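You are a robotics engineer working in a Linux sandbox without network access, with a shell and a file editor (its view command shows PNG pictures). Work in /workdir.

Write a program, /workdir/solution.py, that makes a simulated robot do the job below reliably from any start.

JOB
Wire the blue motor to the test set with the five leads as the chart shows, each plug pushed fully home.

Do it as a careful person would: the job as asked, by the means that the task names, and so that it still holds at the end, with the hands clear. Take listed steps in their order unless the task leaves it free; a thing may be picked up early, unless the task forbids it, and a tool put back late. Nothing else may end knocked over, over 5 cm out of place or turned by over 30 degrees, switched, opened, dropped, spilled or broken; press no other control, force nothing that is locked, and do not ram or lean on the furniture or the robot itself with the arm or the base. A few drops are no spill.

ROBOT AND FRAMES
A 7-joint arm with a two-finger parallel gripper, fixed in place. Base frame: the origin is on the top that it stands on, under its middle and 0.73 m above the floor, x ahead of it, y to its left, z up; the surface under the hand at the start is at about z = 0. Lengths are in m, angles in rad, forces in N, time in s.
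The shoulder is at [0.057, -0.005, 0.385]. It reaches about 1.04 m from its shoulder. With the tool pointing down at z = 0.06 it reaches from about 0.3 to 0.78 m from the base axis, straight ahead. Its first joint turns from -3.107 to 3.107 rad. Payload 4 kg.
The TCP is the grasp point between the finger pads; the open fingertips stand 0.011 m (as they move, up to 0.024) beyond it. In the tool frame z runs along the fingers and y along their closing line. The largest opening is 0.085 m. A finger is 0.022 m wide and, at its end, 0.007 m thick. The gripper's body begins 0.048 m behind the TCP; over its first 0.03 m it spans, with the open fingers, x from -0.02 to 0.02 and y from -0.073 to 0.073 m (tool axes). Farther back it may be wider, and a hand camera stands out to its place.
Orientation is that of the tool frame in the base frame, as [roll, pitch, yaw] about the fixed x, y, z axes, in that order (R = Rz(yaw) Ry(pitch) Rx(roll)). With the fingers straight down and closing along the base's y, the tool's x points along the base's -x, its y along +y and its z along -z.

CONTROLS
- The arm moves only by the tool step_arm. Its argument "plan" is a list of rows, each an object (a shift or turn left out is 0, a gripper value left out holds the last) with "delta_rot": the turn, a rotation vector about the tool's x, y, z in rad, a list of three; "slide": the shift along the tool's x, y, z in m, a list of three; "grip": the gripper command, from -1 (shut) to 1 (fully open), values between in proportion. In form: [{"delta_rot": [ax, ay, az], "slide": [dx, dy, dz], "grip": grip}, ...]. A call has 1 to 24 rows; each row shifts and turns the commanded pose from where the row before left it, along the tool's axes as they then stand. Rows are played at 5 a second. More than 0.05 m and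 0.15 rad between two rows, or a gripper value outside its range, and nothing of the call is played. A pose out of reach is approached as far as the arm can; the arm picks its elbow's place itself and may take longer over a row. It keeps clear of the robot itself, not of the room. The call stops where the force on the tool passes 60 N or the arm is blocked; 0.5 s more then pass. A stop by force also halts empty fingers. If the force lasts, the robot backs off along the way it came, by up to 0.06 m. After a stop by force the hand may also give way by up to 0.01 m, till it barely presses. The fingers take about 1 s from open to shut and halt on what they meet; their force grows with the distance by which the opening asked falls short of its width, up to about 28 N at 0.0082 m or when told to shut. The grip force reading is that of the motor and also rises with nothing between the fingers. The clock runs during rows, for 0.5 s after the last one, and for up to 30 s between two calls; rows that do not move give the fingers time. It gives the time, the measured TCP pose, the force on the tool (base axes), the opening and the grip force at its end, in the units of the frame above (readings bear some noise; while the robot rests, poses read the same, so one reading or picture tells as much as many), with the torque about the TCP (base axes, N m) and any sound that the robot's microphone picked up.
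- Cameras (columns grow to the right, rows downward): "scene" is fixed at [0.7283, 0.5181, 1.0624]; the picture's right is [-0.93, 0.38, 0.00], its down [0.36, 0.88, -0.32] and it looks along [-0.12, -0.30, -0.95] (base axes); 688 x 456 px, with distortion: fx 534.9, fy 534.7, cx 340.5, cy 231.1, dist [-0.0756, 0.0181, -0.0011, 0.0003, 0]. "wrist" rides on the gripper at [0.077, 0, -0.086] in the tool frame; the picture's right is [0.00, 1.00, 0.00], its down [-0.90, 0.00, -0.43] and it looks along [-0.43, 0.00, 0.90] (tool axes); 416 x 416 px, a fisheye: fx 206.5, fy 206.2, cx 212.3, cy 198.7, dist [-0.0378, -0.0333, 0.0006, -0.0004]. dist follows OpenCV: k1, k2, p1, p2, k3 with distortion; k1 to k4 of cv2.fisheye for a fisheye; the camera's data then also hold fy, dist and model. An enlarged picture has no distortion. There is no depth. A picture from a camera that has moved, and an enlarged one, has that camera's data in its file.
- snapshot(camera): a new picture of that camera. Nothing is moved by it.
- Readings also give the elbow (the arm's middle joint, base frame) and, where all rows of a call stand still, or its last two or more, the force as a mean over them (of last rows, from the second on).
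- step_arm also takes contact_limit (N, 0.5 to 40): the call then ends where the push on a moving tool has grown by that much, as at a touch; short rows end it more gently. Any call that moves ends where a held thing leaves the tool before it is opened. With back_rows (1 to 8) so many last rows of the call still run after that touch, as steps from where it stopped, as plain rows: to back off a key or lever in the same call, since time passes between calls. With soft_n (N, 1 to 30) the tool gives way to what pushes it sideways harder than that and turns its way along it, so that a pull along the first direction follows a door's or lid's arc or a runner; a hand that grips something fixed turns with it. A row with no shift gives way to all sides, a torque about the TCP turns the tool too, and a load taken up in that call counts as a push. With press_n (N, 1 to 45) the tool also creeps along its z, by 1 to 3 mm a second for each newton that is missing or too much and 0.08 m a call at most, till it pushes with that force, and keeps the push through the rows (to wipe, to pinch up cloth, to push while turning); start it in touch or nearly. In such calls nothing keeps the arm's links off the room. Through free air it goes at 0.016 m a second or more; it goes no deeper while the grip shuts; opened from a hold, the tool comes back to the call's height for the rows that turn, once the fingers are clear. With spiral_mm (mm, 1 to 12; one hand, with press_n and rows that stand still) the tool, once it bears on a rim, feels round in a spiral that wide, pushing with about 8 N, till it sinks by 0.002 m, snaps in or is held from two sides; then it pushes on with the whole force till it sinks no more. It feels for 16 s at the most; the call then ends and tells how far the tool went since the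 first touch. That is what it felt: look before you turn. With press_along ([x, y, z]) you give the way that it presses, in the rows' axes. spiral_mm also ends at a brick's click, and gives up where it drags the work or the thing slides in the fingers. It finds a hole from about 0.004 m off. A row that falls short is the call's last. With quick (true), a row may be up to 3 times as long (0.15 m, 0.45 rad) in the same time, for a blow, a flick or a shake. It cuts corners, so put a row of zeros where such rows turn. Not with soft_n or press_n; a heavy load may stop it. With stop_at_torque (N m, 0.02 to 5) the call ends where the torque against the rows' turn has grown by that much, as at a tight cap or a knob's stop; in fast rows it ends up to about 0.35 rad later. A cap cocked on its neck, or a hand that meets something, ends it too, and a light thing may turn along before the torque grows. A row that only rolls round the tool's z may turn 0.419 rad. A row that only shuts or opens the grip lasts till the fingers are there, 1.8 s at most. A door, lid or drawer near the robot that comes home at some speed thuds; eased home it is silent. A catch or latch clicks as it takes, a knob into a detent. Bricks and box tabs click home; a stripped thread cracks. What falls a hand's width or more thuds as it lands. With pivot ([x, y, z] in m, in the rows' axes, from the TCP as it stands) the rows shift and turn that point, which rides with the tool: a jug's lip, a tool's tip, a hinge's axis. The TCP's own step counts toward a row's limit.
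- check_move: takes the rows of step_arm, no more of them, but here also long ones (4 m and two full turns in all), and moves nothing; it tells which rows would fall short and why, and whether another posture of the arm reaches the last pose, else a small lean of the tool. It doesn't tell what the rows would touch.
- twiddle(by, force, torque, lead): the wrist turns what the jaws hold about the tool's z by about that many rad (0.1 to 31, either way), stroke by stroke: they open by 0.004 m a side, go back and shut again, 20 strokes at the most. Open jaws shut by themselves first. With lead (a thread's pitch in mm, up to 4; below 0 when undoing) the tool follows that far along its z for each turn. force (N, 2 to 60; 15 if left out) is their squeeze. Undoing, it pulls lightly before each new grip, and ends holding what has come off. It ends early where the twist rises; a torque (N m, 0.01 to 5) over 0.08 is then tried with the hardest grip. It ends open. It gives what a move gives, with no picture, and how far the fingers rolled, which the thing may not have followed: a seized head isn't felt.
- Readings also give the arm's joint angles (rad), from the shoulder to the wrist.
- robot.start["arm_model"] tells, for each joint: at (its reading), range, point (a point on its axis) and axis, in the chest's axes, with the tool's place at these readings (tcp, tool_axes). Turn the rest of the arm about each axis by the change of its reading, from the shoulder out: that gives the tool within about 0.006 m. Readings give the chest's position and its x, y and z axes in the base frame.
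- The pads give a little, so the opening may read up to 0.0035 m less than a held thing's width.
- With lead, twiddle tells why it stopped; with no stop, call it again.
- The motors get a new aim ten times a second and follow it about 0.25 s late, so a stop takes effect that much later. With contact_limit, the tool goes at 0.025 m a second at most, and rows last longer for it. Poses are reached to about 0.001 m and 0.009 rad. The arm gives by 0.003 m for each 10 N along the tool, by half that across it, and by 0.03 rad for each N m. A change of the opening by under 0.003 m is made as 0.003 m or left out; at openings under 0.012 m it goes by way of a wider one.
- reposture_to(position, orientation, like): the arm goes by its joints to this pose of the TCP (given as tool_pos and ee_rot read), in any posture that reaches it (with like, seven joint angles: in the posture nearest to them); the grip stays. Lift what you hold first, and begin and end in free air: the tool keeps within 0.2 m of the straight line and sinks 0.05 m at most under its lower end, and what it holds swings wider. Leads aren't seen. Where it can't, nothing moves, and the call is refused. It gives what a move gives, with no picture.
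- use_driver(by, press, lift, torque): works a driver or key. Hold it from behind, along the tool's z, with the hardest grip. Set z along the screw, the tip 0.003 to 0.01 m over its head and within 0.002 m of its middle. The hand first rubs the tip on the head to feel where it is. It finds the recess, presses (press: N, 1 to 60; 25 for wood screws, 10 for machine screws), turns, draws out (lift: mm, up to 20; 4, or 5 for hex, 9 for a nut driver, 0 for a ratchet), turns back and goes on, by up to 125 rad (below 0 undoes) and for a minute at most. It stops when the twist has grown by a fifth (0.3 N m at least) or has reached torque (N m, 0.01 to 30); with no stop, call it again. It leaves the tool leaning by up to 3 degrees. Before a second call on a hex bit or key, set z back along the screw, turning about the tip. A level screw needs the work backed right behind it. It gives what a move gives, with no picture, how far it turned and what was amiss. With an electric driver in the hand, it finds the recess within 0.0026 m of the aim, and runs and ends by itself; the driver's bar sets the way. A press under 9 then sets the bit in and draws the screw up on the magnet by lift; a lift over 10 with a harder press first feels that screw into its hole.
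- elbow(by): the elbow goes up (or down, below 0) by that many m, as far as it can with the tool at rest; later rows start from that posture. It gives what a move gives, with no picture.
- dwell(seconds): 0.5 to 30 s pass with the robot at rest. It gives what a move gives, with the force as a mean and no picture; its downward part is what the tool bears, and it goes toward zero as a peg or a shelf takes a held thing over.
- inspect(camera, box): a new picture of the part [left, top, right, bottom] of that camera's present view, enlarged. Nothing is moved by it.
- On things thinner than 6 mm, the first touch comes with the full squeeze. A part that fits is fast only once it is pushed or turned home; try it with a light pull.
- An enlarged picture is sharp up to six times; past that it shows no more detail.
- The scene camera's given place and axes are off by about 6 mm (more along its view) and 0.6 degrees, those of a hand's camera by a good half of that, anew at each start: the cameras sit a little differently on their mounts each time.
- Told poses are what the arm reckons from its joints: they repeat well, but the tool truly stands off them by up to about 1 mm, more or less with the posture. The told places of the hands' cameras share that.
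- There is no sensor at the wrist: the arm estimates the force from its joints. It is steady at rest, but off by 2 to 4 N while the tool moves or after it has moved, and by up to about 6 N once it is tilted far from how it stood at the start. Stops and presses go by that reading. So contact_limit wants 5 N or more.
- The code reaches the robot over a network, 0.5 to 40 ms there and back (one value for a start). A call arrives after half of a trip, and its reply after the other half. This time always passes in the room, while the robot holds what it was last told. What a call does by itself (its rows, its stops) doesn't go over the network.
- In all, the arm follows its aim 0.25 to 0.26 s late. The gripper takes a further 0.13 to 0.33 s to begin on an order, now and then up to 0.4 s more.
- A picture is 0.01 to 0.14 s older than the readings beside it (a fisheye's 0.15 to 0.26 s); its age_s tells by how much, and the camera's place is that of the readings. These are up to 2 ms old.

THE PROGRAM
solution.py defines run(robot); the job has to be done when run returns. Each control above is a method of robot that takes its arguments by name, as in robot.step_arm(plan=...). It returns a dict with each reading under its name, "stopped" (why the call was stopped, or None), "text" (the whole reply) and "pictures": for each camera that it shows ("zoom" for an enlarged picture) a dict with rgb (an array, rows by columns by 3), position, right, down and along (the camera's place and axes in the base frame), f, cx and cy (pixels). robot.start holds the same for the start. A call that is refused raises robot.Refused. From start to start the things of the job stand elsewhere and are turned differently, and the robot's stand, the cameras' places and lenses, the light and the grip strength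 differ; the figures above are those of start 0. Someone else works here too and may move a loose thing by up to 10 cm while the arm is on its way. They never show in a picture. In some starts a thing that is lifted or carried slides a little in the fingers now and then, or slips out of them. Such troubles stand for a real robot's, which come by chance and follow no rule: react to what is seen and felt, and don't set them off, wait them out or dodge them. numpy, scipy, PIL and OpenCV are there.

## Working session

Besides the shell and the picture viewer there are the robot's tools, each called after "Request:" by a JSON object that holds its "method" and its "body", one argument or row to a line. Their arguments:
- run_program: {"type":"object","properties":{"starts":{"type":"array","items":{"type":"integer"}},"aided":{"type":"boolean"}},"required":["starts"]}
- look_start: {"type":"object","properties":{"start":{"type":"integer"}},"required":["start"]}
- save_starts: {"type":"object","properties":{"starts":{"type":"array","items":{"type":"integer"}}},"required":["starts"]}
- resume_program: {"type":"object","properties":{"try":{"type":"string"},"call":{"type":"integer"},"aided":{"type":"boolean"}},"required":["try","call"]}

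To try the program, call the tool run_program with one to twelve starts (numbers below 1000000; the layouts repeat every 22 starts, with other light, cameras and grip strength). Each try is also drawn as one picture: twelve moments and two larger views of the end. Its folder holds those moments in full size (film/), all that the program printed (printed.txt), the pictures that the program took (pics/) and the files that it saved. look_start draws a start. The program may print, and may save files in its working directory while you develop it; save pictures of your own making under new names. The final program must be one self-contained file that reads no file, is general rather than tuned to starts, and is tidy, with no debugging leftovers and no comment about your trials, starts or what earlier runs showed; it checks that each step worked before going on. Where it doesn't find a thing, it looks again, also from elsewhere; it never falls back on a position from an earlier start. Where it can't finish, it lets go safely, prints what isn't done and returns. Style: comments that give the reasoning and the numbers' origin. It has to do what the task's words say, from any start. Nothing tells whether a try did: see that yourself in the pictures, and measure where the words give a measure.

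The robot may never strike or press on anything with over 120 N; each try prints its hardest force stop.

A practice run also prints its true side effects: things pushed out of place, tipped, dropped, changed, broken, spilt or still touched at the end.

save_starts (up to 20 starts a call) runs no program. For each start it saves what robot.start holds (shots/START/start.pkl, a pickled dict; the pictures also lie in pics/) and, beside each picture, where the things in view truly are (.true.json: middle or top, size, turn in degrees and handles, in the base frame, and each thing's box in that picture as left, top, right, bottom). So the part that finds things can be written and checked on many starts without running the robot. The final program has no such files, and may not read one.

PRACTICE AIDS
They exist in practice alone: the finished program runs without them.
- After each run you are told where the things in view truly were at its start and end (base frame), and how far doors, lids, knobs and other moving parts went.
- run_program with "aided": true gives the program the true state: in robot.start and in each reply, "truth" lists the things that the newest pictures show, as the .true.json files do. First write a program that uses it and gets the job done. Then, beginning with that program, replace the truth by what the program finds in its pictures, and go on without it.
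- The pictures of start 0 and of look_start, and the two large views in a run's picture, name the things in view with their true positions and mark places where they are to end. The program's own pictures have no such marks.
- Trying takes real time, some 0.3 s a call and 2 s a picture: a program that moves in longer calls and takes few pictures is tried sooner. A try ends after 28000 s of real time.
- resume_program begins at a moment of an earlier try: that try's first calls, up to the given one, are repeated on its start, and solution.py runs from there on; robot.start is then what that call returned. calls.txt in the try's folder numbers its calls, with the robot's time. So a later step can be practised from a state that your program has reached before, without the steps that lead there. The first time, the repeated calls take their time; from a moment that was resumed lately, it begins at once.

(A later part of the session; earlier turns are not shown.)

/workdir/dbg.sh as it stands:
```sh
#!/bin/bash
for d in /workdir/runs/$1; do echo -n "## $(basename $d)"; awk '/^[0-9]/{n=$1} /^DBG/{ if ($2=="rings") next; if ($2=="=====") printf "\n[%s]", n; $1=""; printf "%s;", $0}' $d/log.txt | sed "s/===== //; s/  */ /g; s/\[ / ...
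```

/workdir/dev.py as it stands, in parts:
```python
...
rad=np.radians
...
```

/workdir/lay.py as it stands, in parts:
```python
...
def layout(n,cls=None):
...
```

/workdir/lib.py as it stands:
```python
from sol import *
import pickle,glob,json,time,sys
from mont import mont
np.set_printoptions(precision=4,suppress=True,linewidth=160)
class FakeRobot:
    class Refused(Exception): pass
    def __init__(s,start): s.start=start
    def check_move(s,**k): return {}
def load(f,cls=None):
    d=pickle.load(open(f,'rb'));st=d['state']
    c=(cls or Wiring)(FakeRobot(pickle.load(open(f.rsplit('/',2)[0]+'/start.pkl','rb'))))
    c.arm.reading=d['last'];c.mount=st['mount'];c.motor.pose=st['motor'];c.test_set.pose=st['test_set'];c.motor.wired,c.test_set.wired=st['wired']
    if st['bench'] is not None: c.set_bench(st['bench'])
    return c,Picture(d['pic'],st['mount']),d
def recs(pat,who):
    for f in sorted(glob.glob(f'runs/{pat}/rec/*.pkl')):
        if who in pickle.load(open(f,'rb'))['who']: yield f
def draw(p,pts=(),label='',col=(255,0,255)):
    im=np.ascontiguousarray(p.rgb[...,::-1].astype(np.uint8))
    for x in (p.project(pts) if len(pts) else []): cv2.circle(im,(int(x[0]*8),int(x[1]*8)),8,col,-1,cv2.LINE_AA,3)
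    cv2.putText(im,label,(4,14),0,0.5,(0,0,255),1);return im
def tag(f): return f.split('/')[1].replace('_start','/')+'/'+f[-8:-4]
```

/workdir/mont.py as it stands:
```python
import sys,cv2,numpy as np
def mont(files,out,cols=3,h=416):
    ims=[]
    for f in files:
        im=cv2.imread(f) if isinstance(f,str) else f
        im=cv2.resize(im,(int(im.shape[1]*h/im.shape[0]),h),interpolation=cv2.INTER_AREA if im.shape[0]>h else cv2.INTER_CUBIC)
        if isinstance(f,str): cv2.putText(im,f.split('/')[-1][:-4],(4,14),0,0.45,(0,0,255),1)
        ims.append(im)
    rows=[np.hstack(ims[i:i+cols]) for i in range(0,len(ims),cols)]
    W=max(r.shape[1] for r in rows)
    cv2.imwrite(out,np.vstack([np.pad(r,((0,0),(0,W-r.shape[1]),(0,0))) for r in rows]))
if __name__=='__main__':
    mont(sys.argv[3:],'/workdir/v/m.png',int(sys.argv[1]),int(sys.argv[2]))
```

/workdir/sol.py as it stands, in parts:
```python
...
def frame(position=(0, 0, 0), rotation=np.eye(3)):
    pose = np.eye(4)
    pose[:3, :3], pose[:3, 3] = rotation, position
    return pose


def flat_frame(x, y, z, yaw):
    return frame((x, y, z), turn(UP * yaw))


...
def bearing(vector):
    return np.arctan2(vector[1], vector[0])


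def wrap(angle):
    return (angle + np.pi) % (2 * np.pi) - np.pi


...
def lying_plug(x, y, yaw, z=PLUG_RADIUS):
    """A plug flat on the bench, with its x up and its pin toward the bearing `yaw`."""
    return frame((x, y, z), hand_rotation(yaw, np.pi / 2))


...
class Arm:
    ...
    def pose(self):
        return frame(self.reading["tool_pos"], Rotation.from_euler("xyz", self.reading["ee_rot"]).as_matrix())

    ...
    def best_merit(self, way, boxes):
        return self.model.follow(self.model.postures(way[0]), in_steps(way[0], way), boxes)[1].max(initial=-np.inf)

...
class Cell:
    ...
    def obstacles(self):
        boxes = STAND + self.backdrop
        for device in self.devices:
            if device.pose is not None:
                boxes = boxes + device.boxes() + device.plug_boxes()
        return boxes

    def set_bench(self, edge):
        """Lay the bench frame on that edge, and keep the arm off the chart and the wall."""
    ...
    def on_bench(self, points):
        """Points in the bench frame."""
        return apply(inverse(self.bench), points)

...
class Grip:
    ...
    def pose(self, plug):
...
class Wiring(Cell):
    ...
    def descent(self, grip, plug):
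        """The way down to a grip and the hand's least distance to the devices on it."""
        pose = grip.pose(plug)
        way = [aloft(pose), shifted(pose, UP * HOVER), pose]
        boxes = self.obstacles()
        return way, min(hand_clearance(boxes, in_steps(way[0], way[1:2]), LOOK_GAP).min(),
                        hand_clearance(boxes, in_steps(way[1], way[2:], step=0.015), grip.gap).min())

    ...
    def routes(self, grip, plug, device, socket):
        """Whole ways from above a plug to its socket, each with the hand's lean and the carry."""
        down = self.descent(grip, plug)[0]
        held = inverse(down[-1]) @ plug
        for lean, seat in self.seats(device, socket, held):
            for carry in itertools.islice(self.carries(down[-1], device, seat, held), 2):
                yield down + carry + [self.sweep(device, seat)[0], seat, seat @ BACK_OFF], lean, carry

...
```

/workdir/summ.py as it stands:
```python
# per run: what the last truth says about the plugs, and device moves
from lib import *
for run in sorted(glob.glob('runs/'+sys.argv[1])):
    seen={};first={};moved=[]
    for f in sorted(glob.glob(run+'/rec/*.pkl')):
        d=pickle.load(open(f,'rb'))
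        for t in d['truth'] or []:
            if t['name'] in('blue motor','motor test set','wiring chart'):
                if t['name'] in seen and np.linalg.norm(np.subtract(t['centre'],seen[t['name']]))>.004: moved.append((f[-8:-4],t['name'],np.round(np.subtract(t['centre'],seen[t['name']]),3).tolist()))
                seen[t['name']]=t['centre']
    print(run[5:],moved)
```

View /workdir/v/m.png

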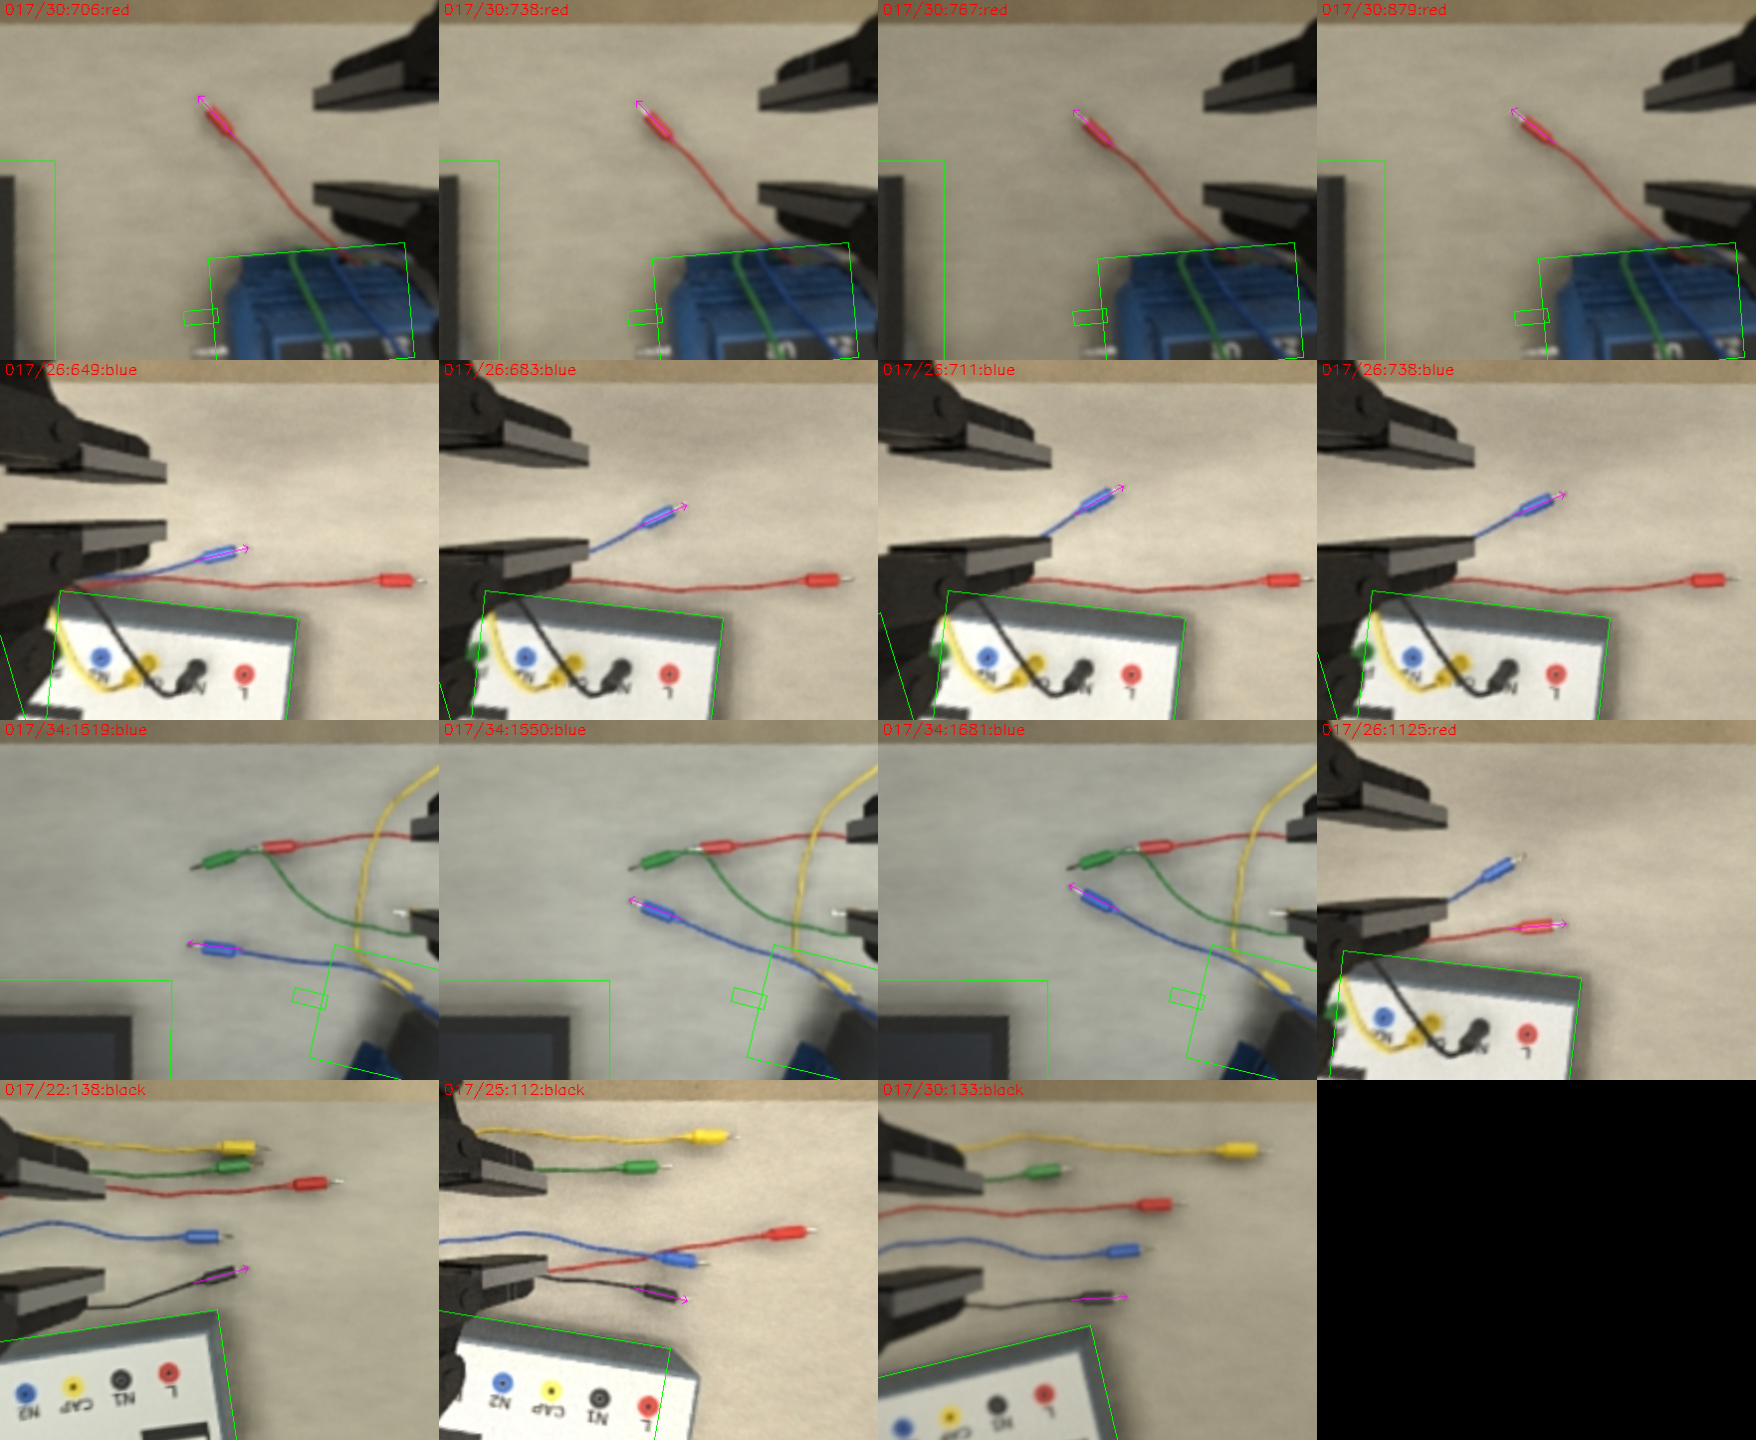

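```bash
cd /workdir && python summ.py '017*'; s(){ awk -v a=$2 -v b=$3 '/^[0-9]/{n=$1} n>=a&&n<=b' runs/$1/log.txt | sed 's/ q \[[^]]*\]//; s/; the commanded pose is now the measured one//' | cut -c1-170; }; s 017_start26 515 523; grep -n "heard\|stopped" runs/017_start26/log.txt | grep -v "push/\|pick_up\|enter/" | sed 's/ q \[[^]]*\]//'| cut -c1-220;  grep -n "heard\|stopped" runs/017_start34/log.txt | grep -v "push/\|pick_up\|enter/" | sed 's/ q \[[^]]*\]//'| cut -c1-220
```

```text
017_start22 []
017_start25 []
017_start26 [('0530', 'blue motor', [0.043, -0.046, 0.0])]
017_start28 []
017_start30 []
017_start31 []
017_start34 [('0185', 'blue motor', [-0.013, -0.043, 0.0]), ('1432', 'blue motor', [0.004, -0.05, 0.0])]
017_start36 []
515 step t 712.5 p [0.4003, 0.1142, 0.1726] F [-1.1, 0.3, -0.2] gap 0.0223 t/wire/push_home/move/attempt/play 
516 step t 713.9 p [0.4012, 0.1156, 0.173] F [0.3, 3.1, -0.9] gap 0.0136 onnect/wire/push_home/open_to/play 
DBG TROUBLE the plug didn't go home
517 step t 715.4 p [0.4022, 0.1129, 0.1944] F [2.5, -1.4, -10.1] gap 0.0028 work/connect/recover/attempt/play 
518 step t 717.0 p [0.4443, 0.0813, 0.2041] F [6.4, -1.9, -26.1] gap 0.0028 work/connect/recover/attempt/play ['stopped in row 6: the arm was blocked; the commanded pose 
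519 step t 718.1 p [0.4455, 0.0829, 0.1997] F [12.0, -9.7, -1.2] gap 0.0028 nect/recover/put_down/attempt/play ['stopped in row 3: the force on the tool changed by as muc
520 step t 719.9 p [0.4448, 0.0831, 0.2007] F [-1.0, -0.3, -0.5] gap 0.0115 nect/recover/put_down/open_to/play 
521 step t 720.8 p [0.4416, 0.0854, 0.2334] F [-1.2, 1.7, -1.0] gap 0.0115 nect/recover/put_down/attempt/play 
522 step t 721.8 p [0.4421, 0.0851, 0.2756] F [-1.0, -0.4, -1.2] gap 0.0115 /connect/recover/rise/attempt/play 
DBG ===== blue motor
539:518 step t 717.0 p [0.4443, 0.0813, 0.2041] F [6.4, -1.9, -26.1] gap 0.0028 work/connect/recover/attempt/play ['stopped in row 6: the arm was blocked; the commanded pose is now the measured on']
540:519 step t 718.1 p [0.4455, 0.0829, 0.1997] F [12.0, -9.7, -1.2] gap 0.0028 nect/recover/put_down/attempt/play ['stopped in row 3: the force on the tool changed by as much as was asked; the com']
731:709 step t 1096.4 p [0.6856, 0.3452, 0.0313] F [-1.4, 0.7, 0.3] gap 0.0127 t/move_aside/put_down/attempt/play ['stopped in row 2: the force on the tool changed by as much as was asked; the com']
169:173 step t 257.3 p [0.3681, 0.1287, 0.2263] F [-7.7, -0.2, -40.2] gap 0.0025 work/connect/recover/attempt/play ['stopped in row 6: the force on the tool passed its limit at 71 N (the readings a']
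170:174 step t 258.4 p [0.3601, 0.1303, 0.223] F [-4.7, 0.1, -41.2] gap 0.0025 nect/recover/put_down/attempt/play ['stopped in row 3: the force on the tool changed by as much as was asked; the com']
687:691 step t 1074.2 p [0.3993, 0.1787, 0.1668] F [-0.7, -0.6, -0.6] gap 0.022 h_home/press_shoulder/open_to/play ['heard: thud']
1390:1406 step t 2092.8 p [0.3356, 0.1633, 0.1853] F [-1.1, -2.5, -0.4] gap 0.022 h_home/press_shoulder/open_to/play ['heard: thud']
1404:1418 step t 2107.4 p [0.3659, 0.1106, 0.2727] F [-0.3, -2.2, -1.1] gap 0.0 work/connect/recover/attempt/play ['stopped in row 7: the arm was blocked; the commanded pose is now the measured on']
1408:1422 step t 2125.9 p [0.1777, 0.365, 0.0247] F [-1.3, 0.8, 1.1] gap 0.0 nect/recover/put_down/attempt/play ['stopped in row 9: the force on the tool changed by as much as was asked; the com']
1857:1855 step t 2685.3 p [0.2812, 0.3444, 0.0837] F [0.2, -0.6, -2.0] gap 0.0 nnect/wire/carry/move/attempt/play ['stopped in row 5: the held thing left the tool; the commanded pose is now the me']
1858:DBG TROUBLE the arm stopped: stopped in row 5: the held thing left the tool; the commanded pose is now the measured one
```

```bash
cd /workdir && cat > jumps.py <<'EOF'
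from lib import *
import re
for run in sorted(glob.glob('runs/'+sys.argv[1])):
    low=[int(l.split()[0]) for l in open(run+'/log.txt') if re.match(r'\d+ (step|repo)',l) and (eval(re.search(r' p (\[.*?\])',l).group(1))[2]<0.05 or any(w in l for w in('carry','enter','push','recover','put_down')))]
    seen={};r=[]
    for f in sorted(glob.glob(run+'/rec/*.pkl')):
        n=int(f[-8:-4]);d=pickle.load(open(f,'rb'))
        for t in d['truth'] or []:
            if 'plug' in t['name']: continue
            k=t['name']
            if k in seen:
                m,c=seen[k];dd=np.linalg.norm(np.subtract(t['centre'],c))
                if dd>.006 and ('lead' not in k or not any(m<=x<=n for x in low)): r.append((m,n,k,np.round(np.subtract(t['centre'],c),3).tolist()))
            seen[k]=(n,t['centre'])
    if r: print(run[5:],r)
EOF
python jumps.py '01[2-7]*'; python - <<'EOF'
import pickle,glob
d=pickle.load(open(sorted(glob.glob('/workdir/runs/017_start22/rec/*.pkl'))[10],'rb'));print(list(d['last']));print(d['last']['text']);print(d['truth'][:3])
EOF
```

```text
['stopped', 'text', 'time_s', 'tool_pos', 'ee_rot', 'contact_force', 'mean force', 'wrist_torque', 'finger_gap', 'gripper_force', 'joint angles', 'elbow', 'chest position', 'chest axes']
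time_s: 110.6
tool_pos: [0.3314, 0.2243, 0.0734]
ee_rot: [3.141, 0.002, -3.131]
contact_force: [-0.4, 0.0, 1.1]
mean force: [-0.36, 0.04, 1.08]
wrist_torque: [-0.04, -0.13, 0.06]
finger_gap: 0.0403
gripper_force: 0.1
joint angles: [0.019, 1.114, -1.031, 2.161, -1.714, -0.892, -1.991]
elbow: [0.4349, -0.001, 0.5759]
chest position: [0.0001, 0.0001, 0.3848]
chest axes: [[1.0, 0.0, 0.0], [0.0, 1.0, 0.0], [0.0, 0.0, 1.0]]
[{'name': 'red test lead', 'centre': [0.563, 0.268, 0.002], 'corners': [[0.282, 0.256, 0.006], [0.844, 0.278, 0.006], [0.844, 0.278, 0.006], [0.282, 0.256, 0.006]], 'top_z': 0.006}, {'name': 'red plug', 'centre': [0.873, 0.281, 0.006], 'size': [0.013, 0.013, 0.055], 'yaw': 30.0, 'tilt': 90, 'foot_top_z': [0.0, 0.013]}, {'name': 'red plug', 'centre': [0.254, 0.255, 0.006], 'size': [0.013, 0.013, 0.055], 'yaw': 52.0, 'tilt': 90, 'foot_top_z': [0.0, 0.013]}]Traceback (most recent call last):
  File "/workdir/jumps.py", line 4, in <module>
    low=[int(l.split()[0]) for l in open(run+'/log.txt') if re.match(r'\d+ (step|repo)',l) and (eval(re.search(r' p (\[.*?\])',l).group(1))[2]<0.05 or any(w in l for w in('carry','enter','push','recover','put_down')))]
                                                                                                     ^^^^^^^^^^^^^^^^^^^^^^^^^^^^^^^^^^
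AttributeError: 'NoneType' object has no attribute 'group'
```

```bash
cd /workdir && sed -i "s/re.match(r'\\\\d+ (step|repo)',l)/re.match(r'\\\\d+ (step|repo) t',l)/" jumps.py && python jumps.py '01[2-7]*'; cat ortho.py | head -30; ls runs | head -20; ls runs/011_start10/ runs/009_start15/ runs/009_start15/pics | head -60
```

```text
013_start0 [(73, 77, 'red test lead', [0.012, -0.12, 0.116]), (113, 117, 'black test lead', [0.0, -0.006, 0.003]), (113, 117, 'blue test lead', [0.06, -0.068, 0.099]), (194, 198, 'red test lead', [0.006, -0.005, 0.086])]
013_start20 [(73, 77, 'red test lead', [0.005, -0.109, 0.118]), (110, 114, 'blue test lead', [0.061, -0.049, 0.11]), (143, 147, 'green test lead', [0.035, -0.126, 0.117]), (190, 194, 'yellow test lead', [-0.073, -0.052, 0.076])]
014_start0 [(140, 146, 'yellow test lead', [-0.011, -0.009, -0.026])]
015_start22 [(383, 389, 'yellow test lead', [-0.005, -0.02, -0.022]), (404, 410, 'black test lead', [0.062, 0.084, -0.194]), (404, 410, 'green test lead', [-0.009, -0.019, -0.017]), (417, 423, 'black test lead', [-0.001, -0.002, -0.016])]
015_start36 [(577, 583, 'green test lead', [0.001, -0.006, -0.006])]
017_start25 [(665, 678, 'green test lead', [0.0, -0.006, -0.005]), (714, 724, 'blue test lead', [-0.001, -0.005, -0.014]), (714, 724, 'green test lead', [0.001, -0.008, -0.006]), (740, 747, 'blue test lead', [-0.002, -0.005, -0.007])]
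017_start26 [(476, 530, 'blue motor', [0.043, -0.046, 0.0])]
017_start28 [(526, 535, 'yellow test lead', [-0.004, -0.011, -0.016])]
017_start30 [(422, 431, 'black test lead', [-0.004, -0.004, -0.005]), (542, 555, 'black test lead', [-0.006, -0.009, -0.01]), (542, 555, 'yellow test lead', [-0.001, -0.005, -0.007])]
017_start34 [(145, 185, 'blue motor', [-0.013, -0.043, 0.0]), (1396, 1432, 'blue motor', [0.004, -0.05, 0.0])]
017_start36 [(708, 719, 'green test lead', [0.0, -0.006, -0.006])]
import cv2,numpy as np,pickle
def project(pic,P):
    P=np.asarray(P,float);sh=P.shape[:-1]
    R=np.array([pic['right'],pic['down'],pic['along']]);Q=(P.reshape(-1,3)-pic['position'])@R.T
    m=pic.get('model');f=pic['f'];fy=pic.get('fy',f)
    if m=='fisheye':
        r=np.hypot(Q[:,0],Q[:,1])+1e-12;th=np.arctan2(r,Q[:,2]);k=pic['dist']
        td=th*(1+k[0]*th**2+k[1]*th**4+k[2]*th**6+k[3]*th**8);x=Q[:,0]/r*td;y=Q[:,1]/r*td
        x[th>1.2]=1e3
    else:
        x=Q[:,0]/Q[:,2];y=Q[:,1]/Q[:,2]
        if m=='radial':
            k1,k2,p1,p2,k3=pic['dist'];r2=x*x+y*y;g=1+k1*r2+k2*r2**2+k3*r2**3
            x,y=x*g+2*p1*x*y+p2*(r2+2*x*x),y*g+p1*(r2+2*y*y)+2*p2*x*y
        x[Q[:,2]<=0]=1e3
    return np.stack([f*x+pic['cx'],fy*y+pic['cy']],-1).reshape(*sh,2)
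def ortho(pic,z,x0,x1,y0,y1,res):
    X,Y=np.meshgrid(np.arange(x1,x0,-res),np.arange(y0,y1,res))
    uv=project(pic,np.dstack([X,Y,np.full_like(X,z)])).astype(np.float32)
    return cv2.remap(np.ascontiguousarray(pic['rgb'][...,::-1]),uv[...,0],uv[...,1],cv2.INTER_CUBIC)
003_start0
004_start2
005_start0
006_start0
007_start13
007_start15
008_start15
009_start15
010_start19
011_start10
012_start0
012_start13
012_start20
012_start5
013_start0
013_start20
014_start0
014_start20
014_start5
015_start22
runs/009_start15/:
calls.txt
film
film.png
log.txt
p01_sc.png
p02_sc.png
pics
pics.pkl
printed.txt
solution.py

runs/009_start15/pics:
027_scene.json
027_scene.png
028_zoom.json
028_zoom.png
030_zoom.json
030_zoom.png

runs/011_start10/:
calls.txt
film
film.png
log.txt
p01_sc.png
p02_sc.png
p03_sc.png
p04_sc.png
pics
pics.pkl
printed.txt
solution.py
```

```bash
cd /workdir && ls runs/011_start10/pics/*.png runs/008_start15/pics/*.png runs/007_start15/pics/*.png runs/010_start19/pics/*.png | wc -l; python - <<'EOF'
from lib import *
fs=sorted(glob.glob('runs/007_start15/pics/*zoom.png')+glob.glob('runs/008_start15/pics/*zoom.png')+glob.glob('runs/009_start15/pics/*zoom.png')+glob.glob('runs/011_start10/pics/*zoom.png')+glob.glob('runs/007_start13/pics/*zoom.png'))
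ims=[]
for f in fs:
    im=cv2.imread(f);im=cv2.resize(im,(300,int(300*im.shape[0]/im.shape[1])),interpolation=cv2.INTER_AREA);im=cv2.copyMakeBorder(im[:300],0,max(0,300-im.shape[0]),0,0,0)
    cv2.putText(im,f[5:].replace('_start','/').replace('pics/','')[:-9],(4,14),0,.5,(0,0,255),1);ims.append(im)
print(len(ims));mont(ims[:24],'v/m.png',6,300)
EOF
```

```text
23
16
```

View /workdir/v/m.png

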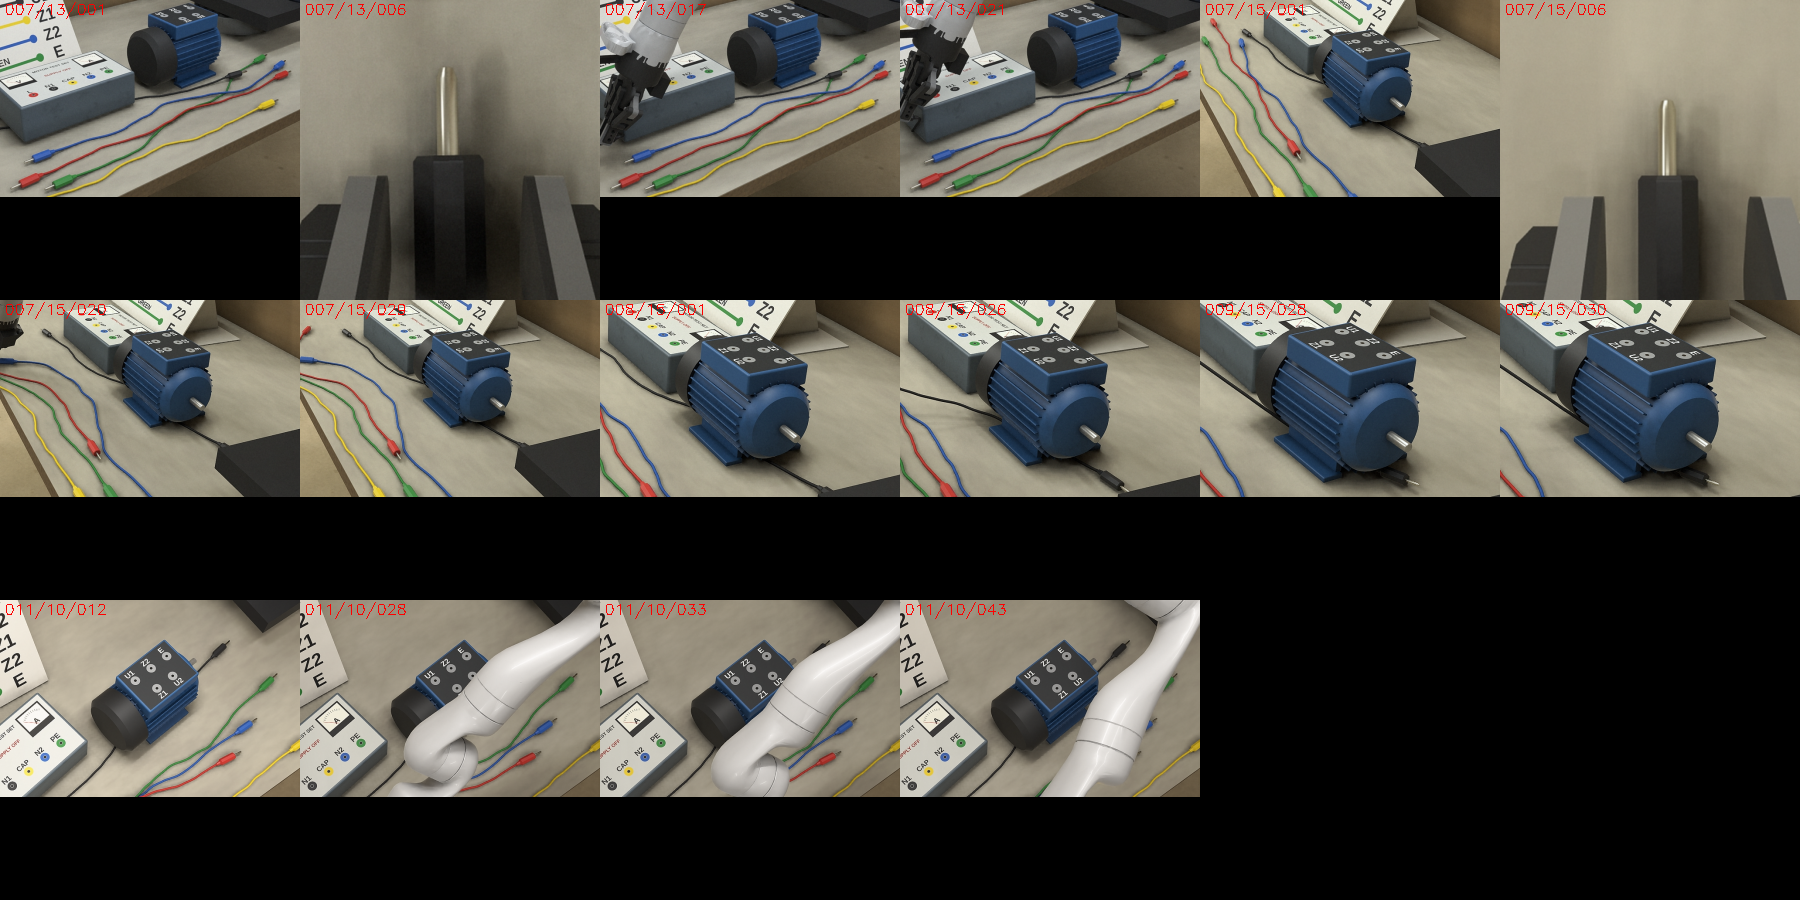

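```bash
cd /workdir && python - <<'EOF'
from lib import *
a=cv2.imread('runs/009_start15/pics/030_zoom.png');b=cv2.imread('runs/008_start15/pics/026_zoom.png');c=cv2.imread('runs/007_start13/pics/001_zoom.png');print(a.shape)
g=lambda im:(255*(im/255.)**.6).astype(np.uint8)
h,w=a.shape[:2]
mont([g(a[h//3:,w//4:w*9//10]),g(c[:h*2//3,:w*3//4])],'v/m.png',2,560)
EOF
```

```text
(452, 688, 3)
```

View /workdir/v/m.png

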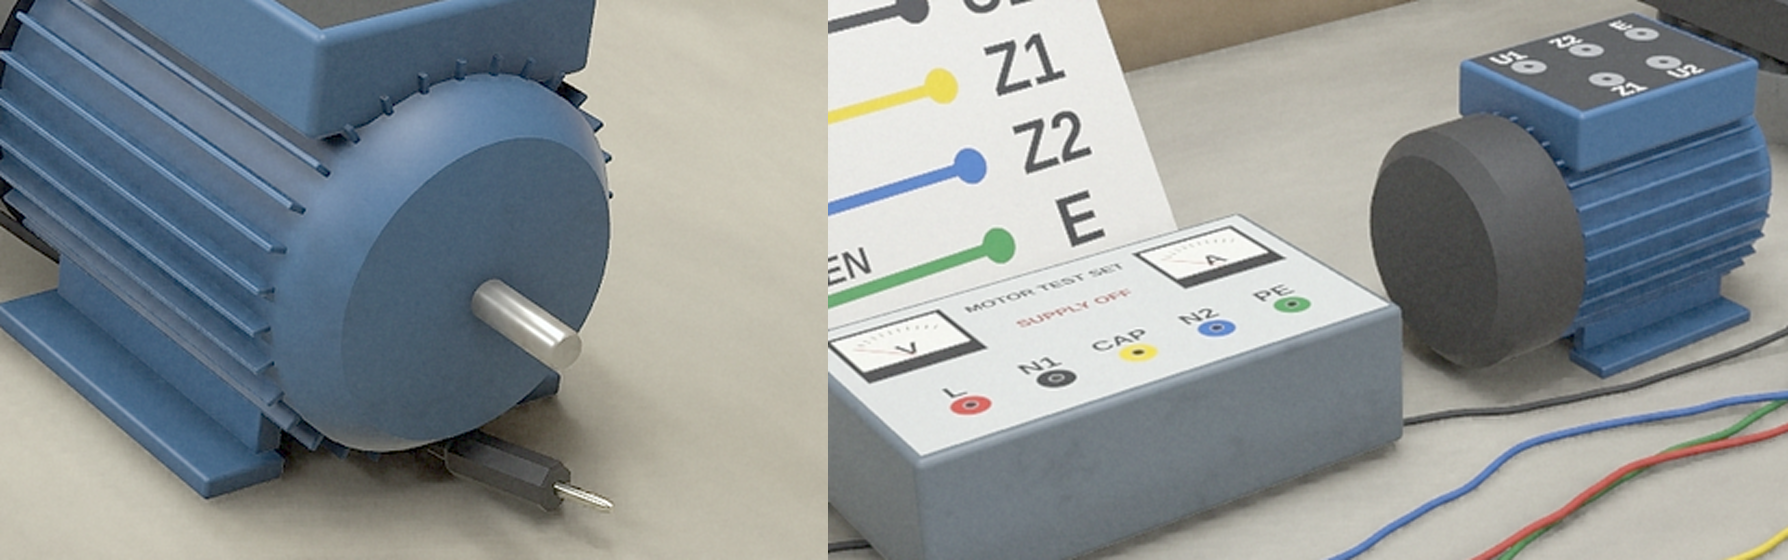

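```bash
cd /workdir && cat > t.py <<'EOF'
from lay import *
part=int(sys.argv[1])
for n in range(part,22,2):
    c,T=layout(n);g=lambda s:[t for t in T if s in t['name']]
    ya=np.mean([bearing(np.subtract(*sorted([L['corners'][0],L['corners'][2]],key=lambda c:-c[0]))) for L in g('test lead')])
    ya=rad(45)*round(ya/rad(45))
    c.set_bench(flat_frame(*c.test_set.pose[:2,3],0,ya)@frame((0,.3,0)))
    r=f'{n:2d} '
    for col,(ss,ms) in CHART.items():
        P=[t['centre'] for t in g(col+' plug')];far=max(P,key=lambda p:c.on_bench(p)[0])
        L=g(col+' test lead')[0];e=min((L['corners'][0],L['corners'][2]),key=lambda q:np.linalg.norm(np.subtract(q,far)))
        yaw=bearing(np.subtract(far,e));pl=lying_plug(*far[:2],yaw)@frame((0,0,.012))
        grip=FINE_GRIPS[0];room=c.descent(grip,pl)[1];B=c.obstacles()+[BENCH]
        m=max([c.arm.best_merit(w,B) for w,_,_ in itertools.islice(c.routes(grip,pl,c.test_set,ss),3)],default=-9)
        r+=f'{col[:3]} r{np.hypot(*far[:2]):.2f} y{np.degrees(wrap(yaw-ya)):3.0f} c{room*1000:4.0f} m{max(m,-1):4.1f} | '
        c.test_set.wired[ss]=col;c.motor.wired[ms]=col
    print(r,flush=True)
EOF
(python t.py 0 > v/o0 & python t.py 1 > v/o1; wait); sort -n v/o0 v/o1
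```

```text
 0 bla r0.96 y -6 c  36 m 0.7 | yel r0.86 y -2 c 104 m 0.6 | gre r0.85 y  8 c  78 m 0.7 | blu r0.80 y  0 c  19 m 0.7 | red r0.92 y  6 c  58 m-1.0 | 
 1 bla r0.88 y -1 c   1 m 0.7 | yel r0.92 y  1 c 109 m 0.7 | gre r0.84 y  3 c  75 m 0.7 | blu r0.79 y -1 c   9 m 0.7 | red r0.96 y  3 c  84 m 0.7 | 
 2 bla r0.89 y -4 c  97 m 0.6 | yel r0.87 y  0 c 152 m 0.6 | gre r0.82 y  2 c  92 m 0.7 | blu r0.80 y 18 c  22 m 0.6 | red r0.86 y  8 c  23 m 0.5 | 
 3 bla r0.97 y -8 c   2 m 0.6 | yel r0.96 y  0 c 125 m 0.4 | gre r0.88 y  2 c  83 m 0.8 | blu r0.87 y -8 c  13 m 0.7 | red r0.98 y  6 c  41 m 0.5 | 
 4 bla r0.96 y  0 c  75 m 0.6 | yel r0.90 y  0 c 130 m 0.6 | gre r0.89 y  0 c 101 m 0.7 | blu r0.86 y-10 c  29 m 0.7 | red r0.92 y -4 c   4 m 0.5 | 
 5 bla r0.76 y  3 c  -6 m 0.6 | yel r0.91 y -6 c 109 m 0.6 | gre r0.80 y 10 c 101 m 0.7 | blu r0.85 y -3 c   3 m 0.4 | red r0.85 y -1 c  57 m 0.6 | 
 6 bla r0.98 y -2 c 116 m 0.6 | yel r0.92 y -4 c 109 m 0.6 | gre r0.80 y  2 c  72 m 0.7 | blu r0.80 y -2 c   9 m 0.7 | red r0.90 y  0 c  32 m 0.5 | 
 7 bla r0.75 y  6 c -26 m-1.0 | yel r0.87 y -8 c  34 m 0.7 | gre r0.79 y  2 c  98 m 0.7 | blu r0.72 y  2 c  12 m 0.6 | red r0.87 y  2 c  75 m 0.8 | 
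 8 bla r0.86 y -2 c -10 m 0.7 | yel r0.96 y -2 c 123 m 0.7 | gre r0.77 y  6 c  99 m 0.7 | blu r0.82 y  4 c   5 m 0.8 | red r0.87 y  2 c  51 m-1.0 | 
 9 bla r0.86 y  0 c -14 m 0.7 | yel r0.94 y  2 c 113 m 0.7 | gre r0.82 y  0 c  60 m 0.7 | blu r0.79 y -2 c  11 m 0.7 | red r0.91 y -2 c  24 m 0.6 | 
10 bla r0.83 y  8 c -26 m-1.0 | yel r0.91 y  0 c 126 m 0.8 | gre r0.85 y 10 c  74 m 0.7 | blu r0.93 y  0 c  61 m 0.7 | red r0.98 y -8 c  56 m 0.4 | 
11 bla r0.90 y  4 c  25 m 0.6 | yel r0.87 y -2 c 139 m 0.7 | gre r0.86 y  0 c 103 m 0.7 | blu r0.82 y  2 c  42 m 0.7 | red r0.83 y  2 c -23 m 0.5 | 
12 bla r0.94 y -6 c  46 m 0.7 | yel r0.91 y  0 c 123 m 0.8 | gre r0.87 y 10 c  97 m 0.7 | blu r0.83 y  4 c  10 m 0.7 | red r0.94 y  2 c  64 m 0.7 | 
13 bla r0.86 y-14 c -13 m 0.7 | yel r0.97 y -2 c 131 m 0.7 | gre r0.81 y  0 c  91 m 0.7 | blu r0.78 y -2 c  13 m 0.7 | red r0.84 y  2 c  55 m 0.7 | 
14 bla r0.85 y -2 c   3 m 0.6 | yel r0.88 y  2 c 142 m 0.7 | gre r0.80 y  2 c  85 m 0.8 | blu r0.74 y -2 c  12 m 0.8 | red r0.90 y  2 c  90 m 0.5 | 
15 bla r0.85 y 10 c -26 m-1.0 | yel r0.90 y  0 c 131 m 0.7 | gre r0.87 y  0 c  86 m 0.7 | blu r0.80 y-12 c  16 m 0.7 | red r0.96 y -2 c  40 m 0.6 | 
16 bla r0.82 y  0 c -13 m 0.8 | yel r0.88 y -2 c  74 m 0.9 | gre r0.82 y -4 c 126 m 0.7 | blu r0.74 y -2 c  18 m 0.8 | red r0.89 y -4 c  43 m 0.8 | 
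17 bla r0.97 y  8 c 108 m 0.8 | yel r0.87 y  0 c 127 m 0.8 | gre r0.81 y  2 c   1 m 0.7 | blu r0.72 y-12 c -11 m 0.7 | red r0.94 y  8 c  73 m 0.7 | 
18 bla r0.93 y  2 c   6 m 0.7 | yel r0.92 y  0 c 102 m 0.8 | gre r0.84 y  4 c  62 m 0.7 | blu r0.93 y  0 c  39 m 0.7 | red r0.92 y  6 c  10 m 0.7 | 
19 bla r0.94 y  4 c  11 m 0.6 | yel r0.97 y -2 c 104 m-1.0 | gre r0.90 y -4 c 123 m 0.7 | blu r0.79 y  6 c  -8 m 0.7 | red r0.97 y  0 c  48 m 0.5 | 
20 bla r0.86 y  2 c -13 m 0.8 | yel r0.94 y -6 c  65 m 0.7 | gre r0.85 y-12 c  94 m 0.7 | blu r0.79 y  2 c   3 m 0.7 | red r0.93 y -2 c  38 m 0.7 | 
21 bla r0.90 y -2 c  -7 m 0.7 | yel r0.88 y  2 c 103 m 0.7 | gre r0.85 y  2 c  48 m 0.7 | blu r0.82 y  8 c -11 m 0.6 | red r0.92 y  0 c  40 m 0.6 | 
```

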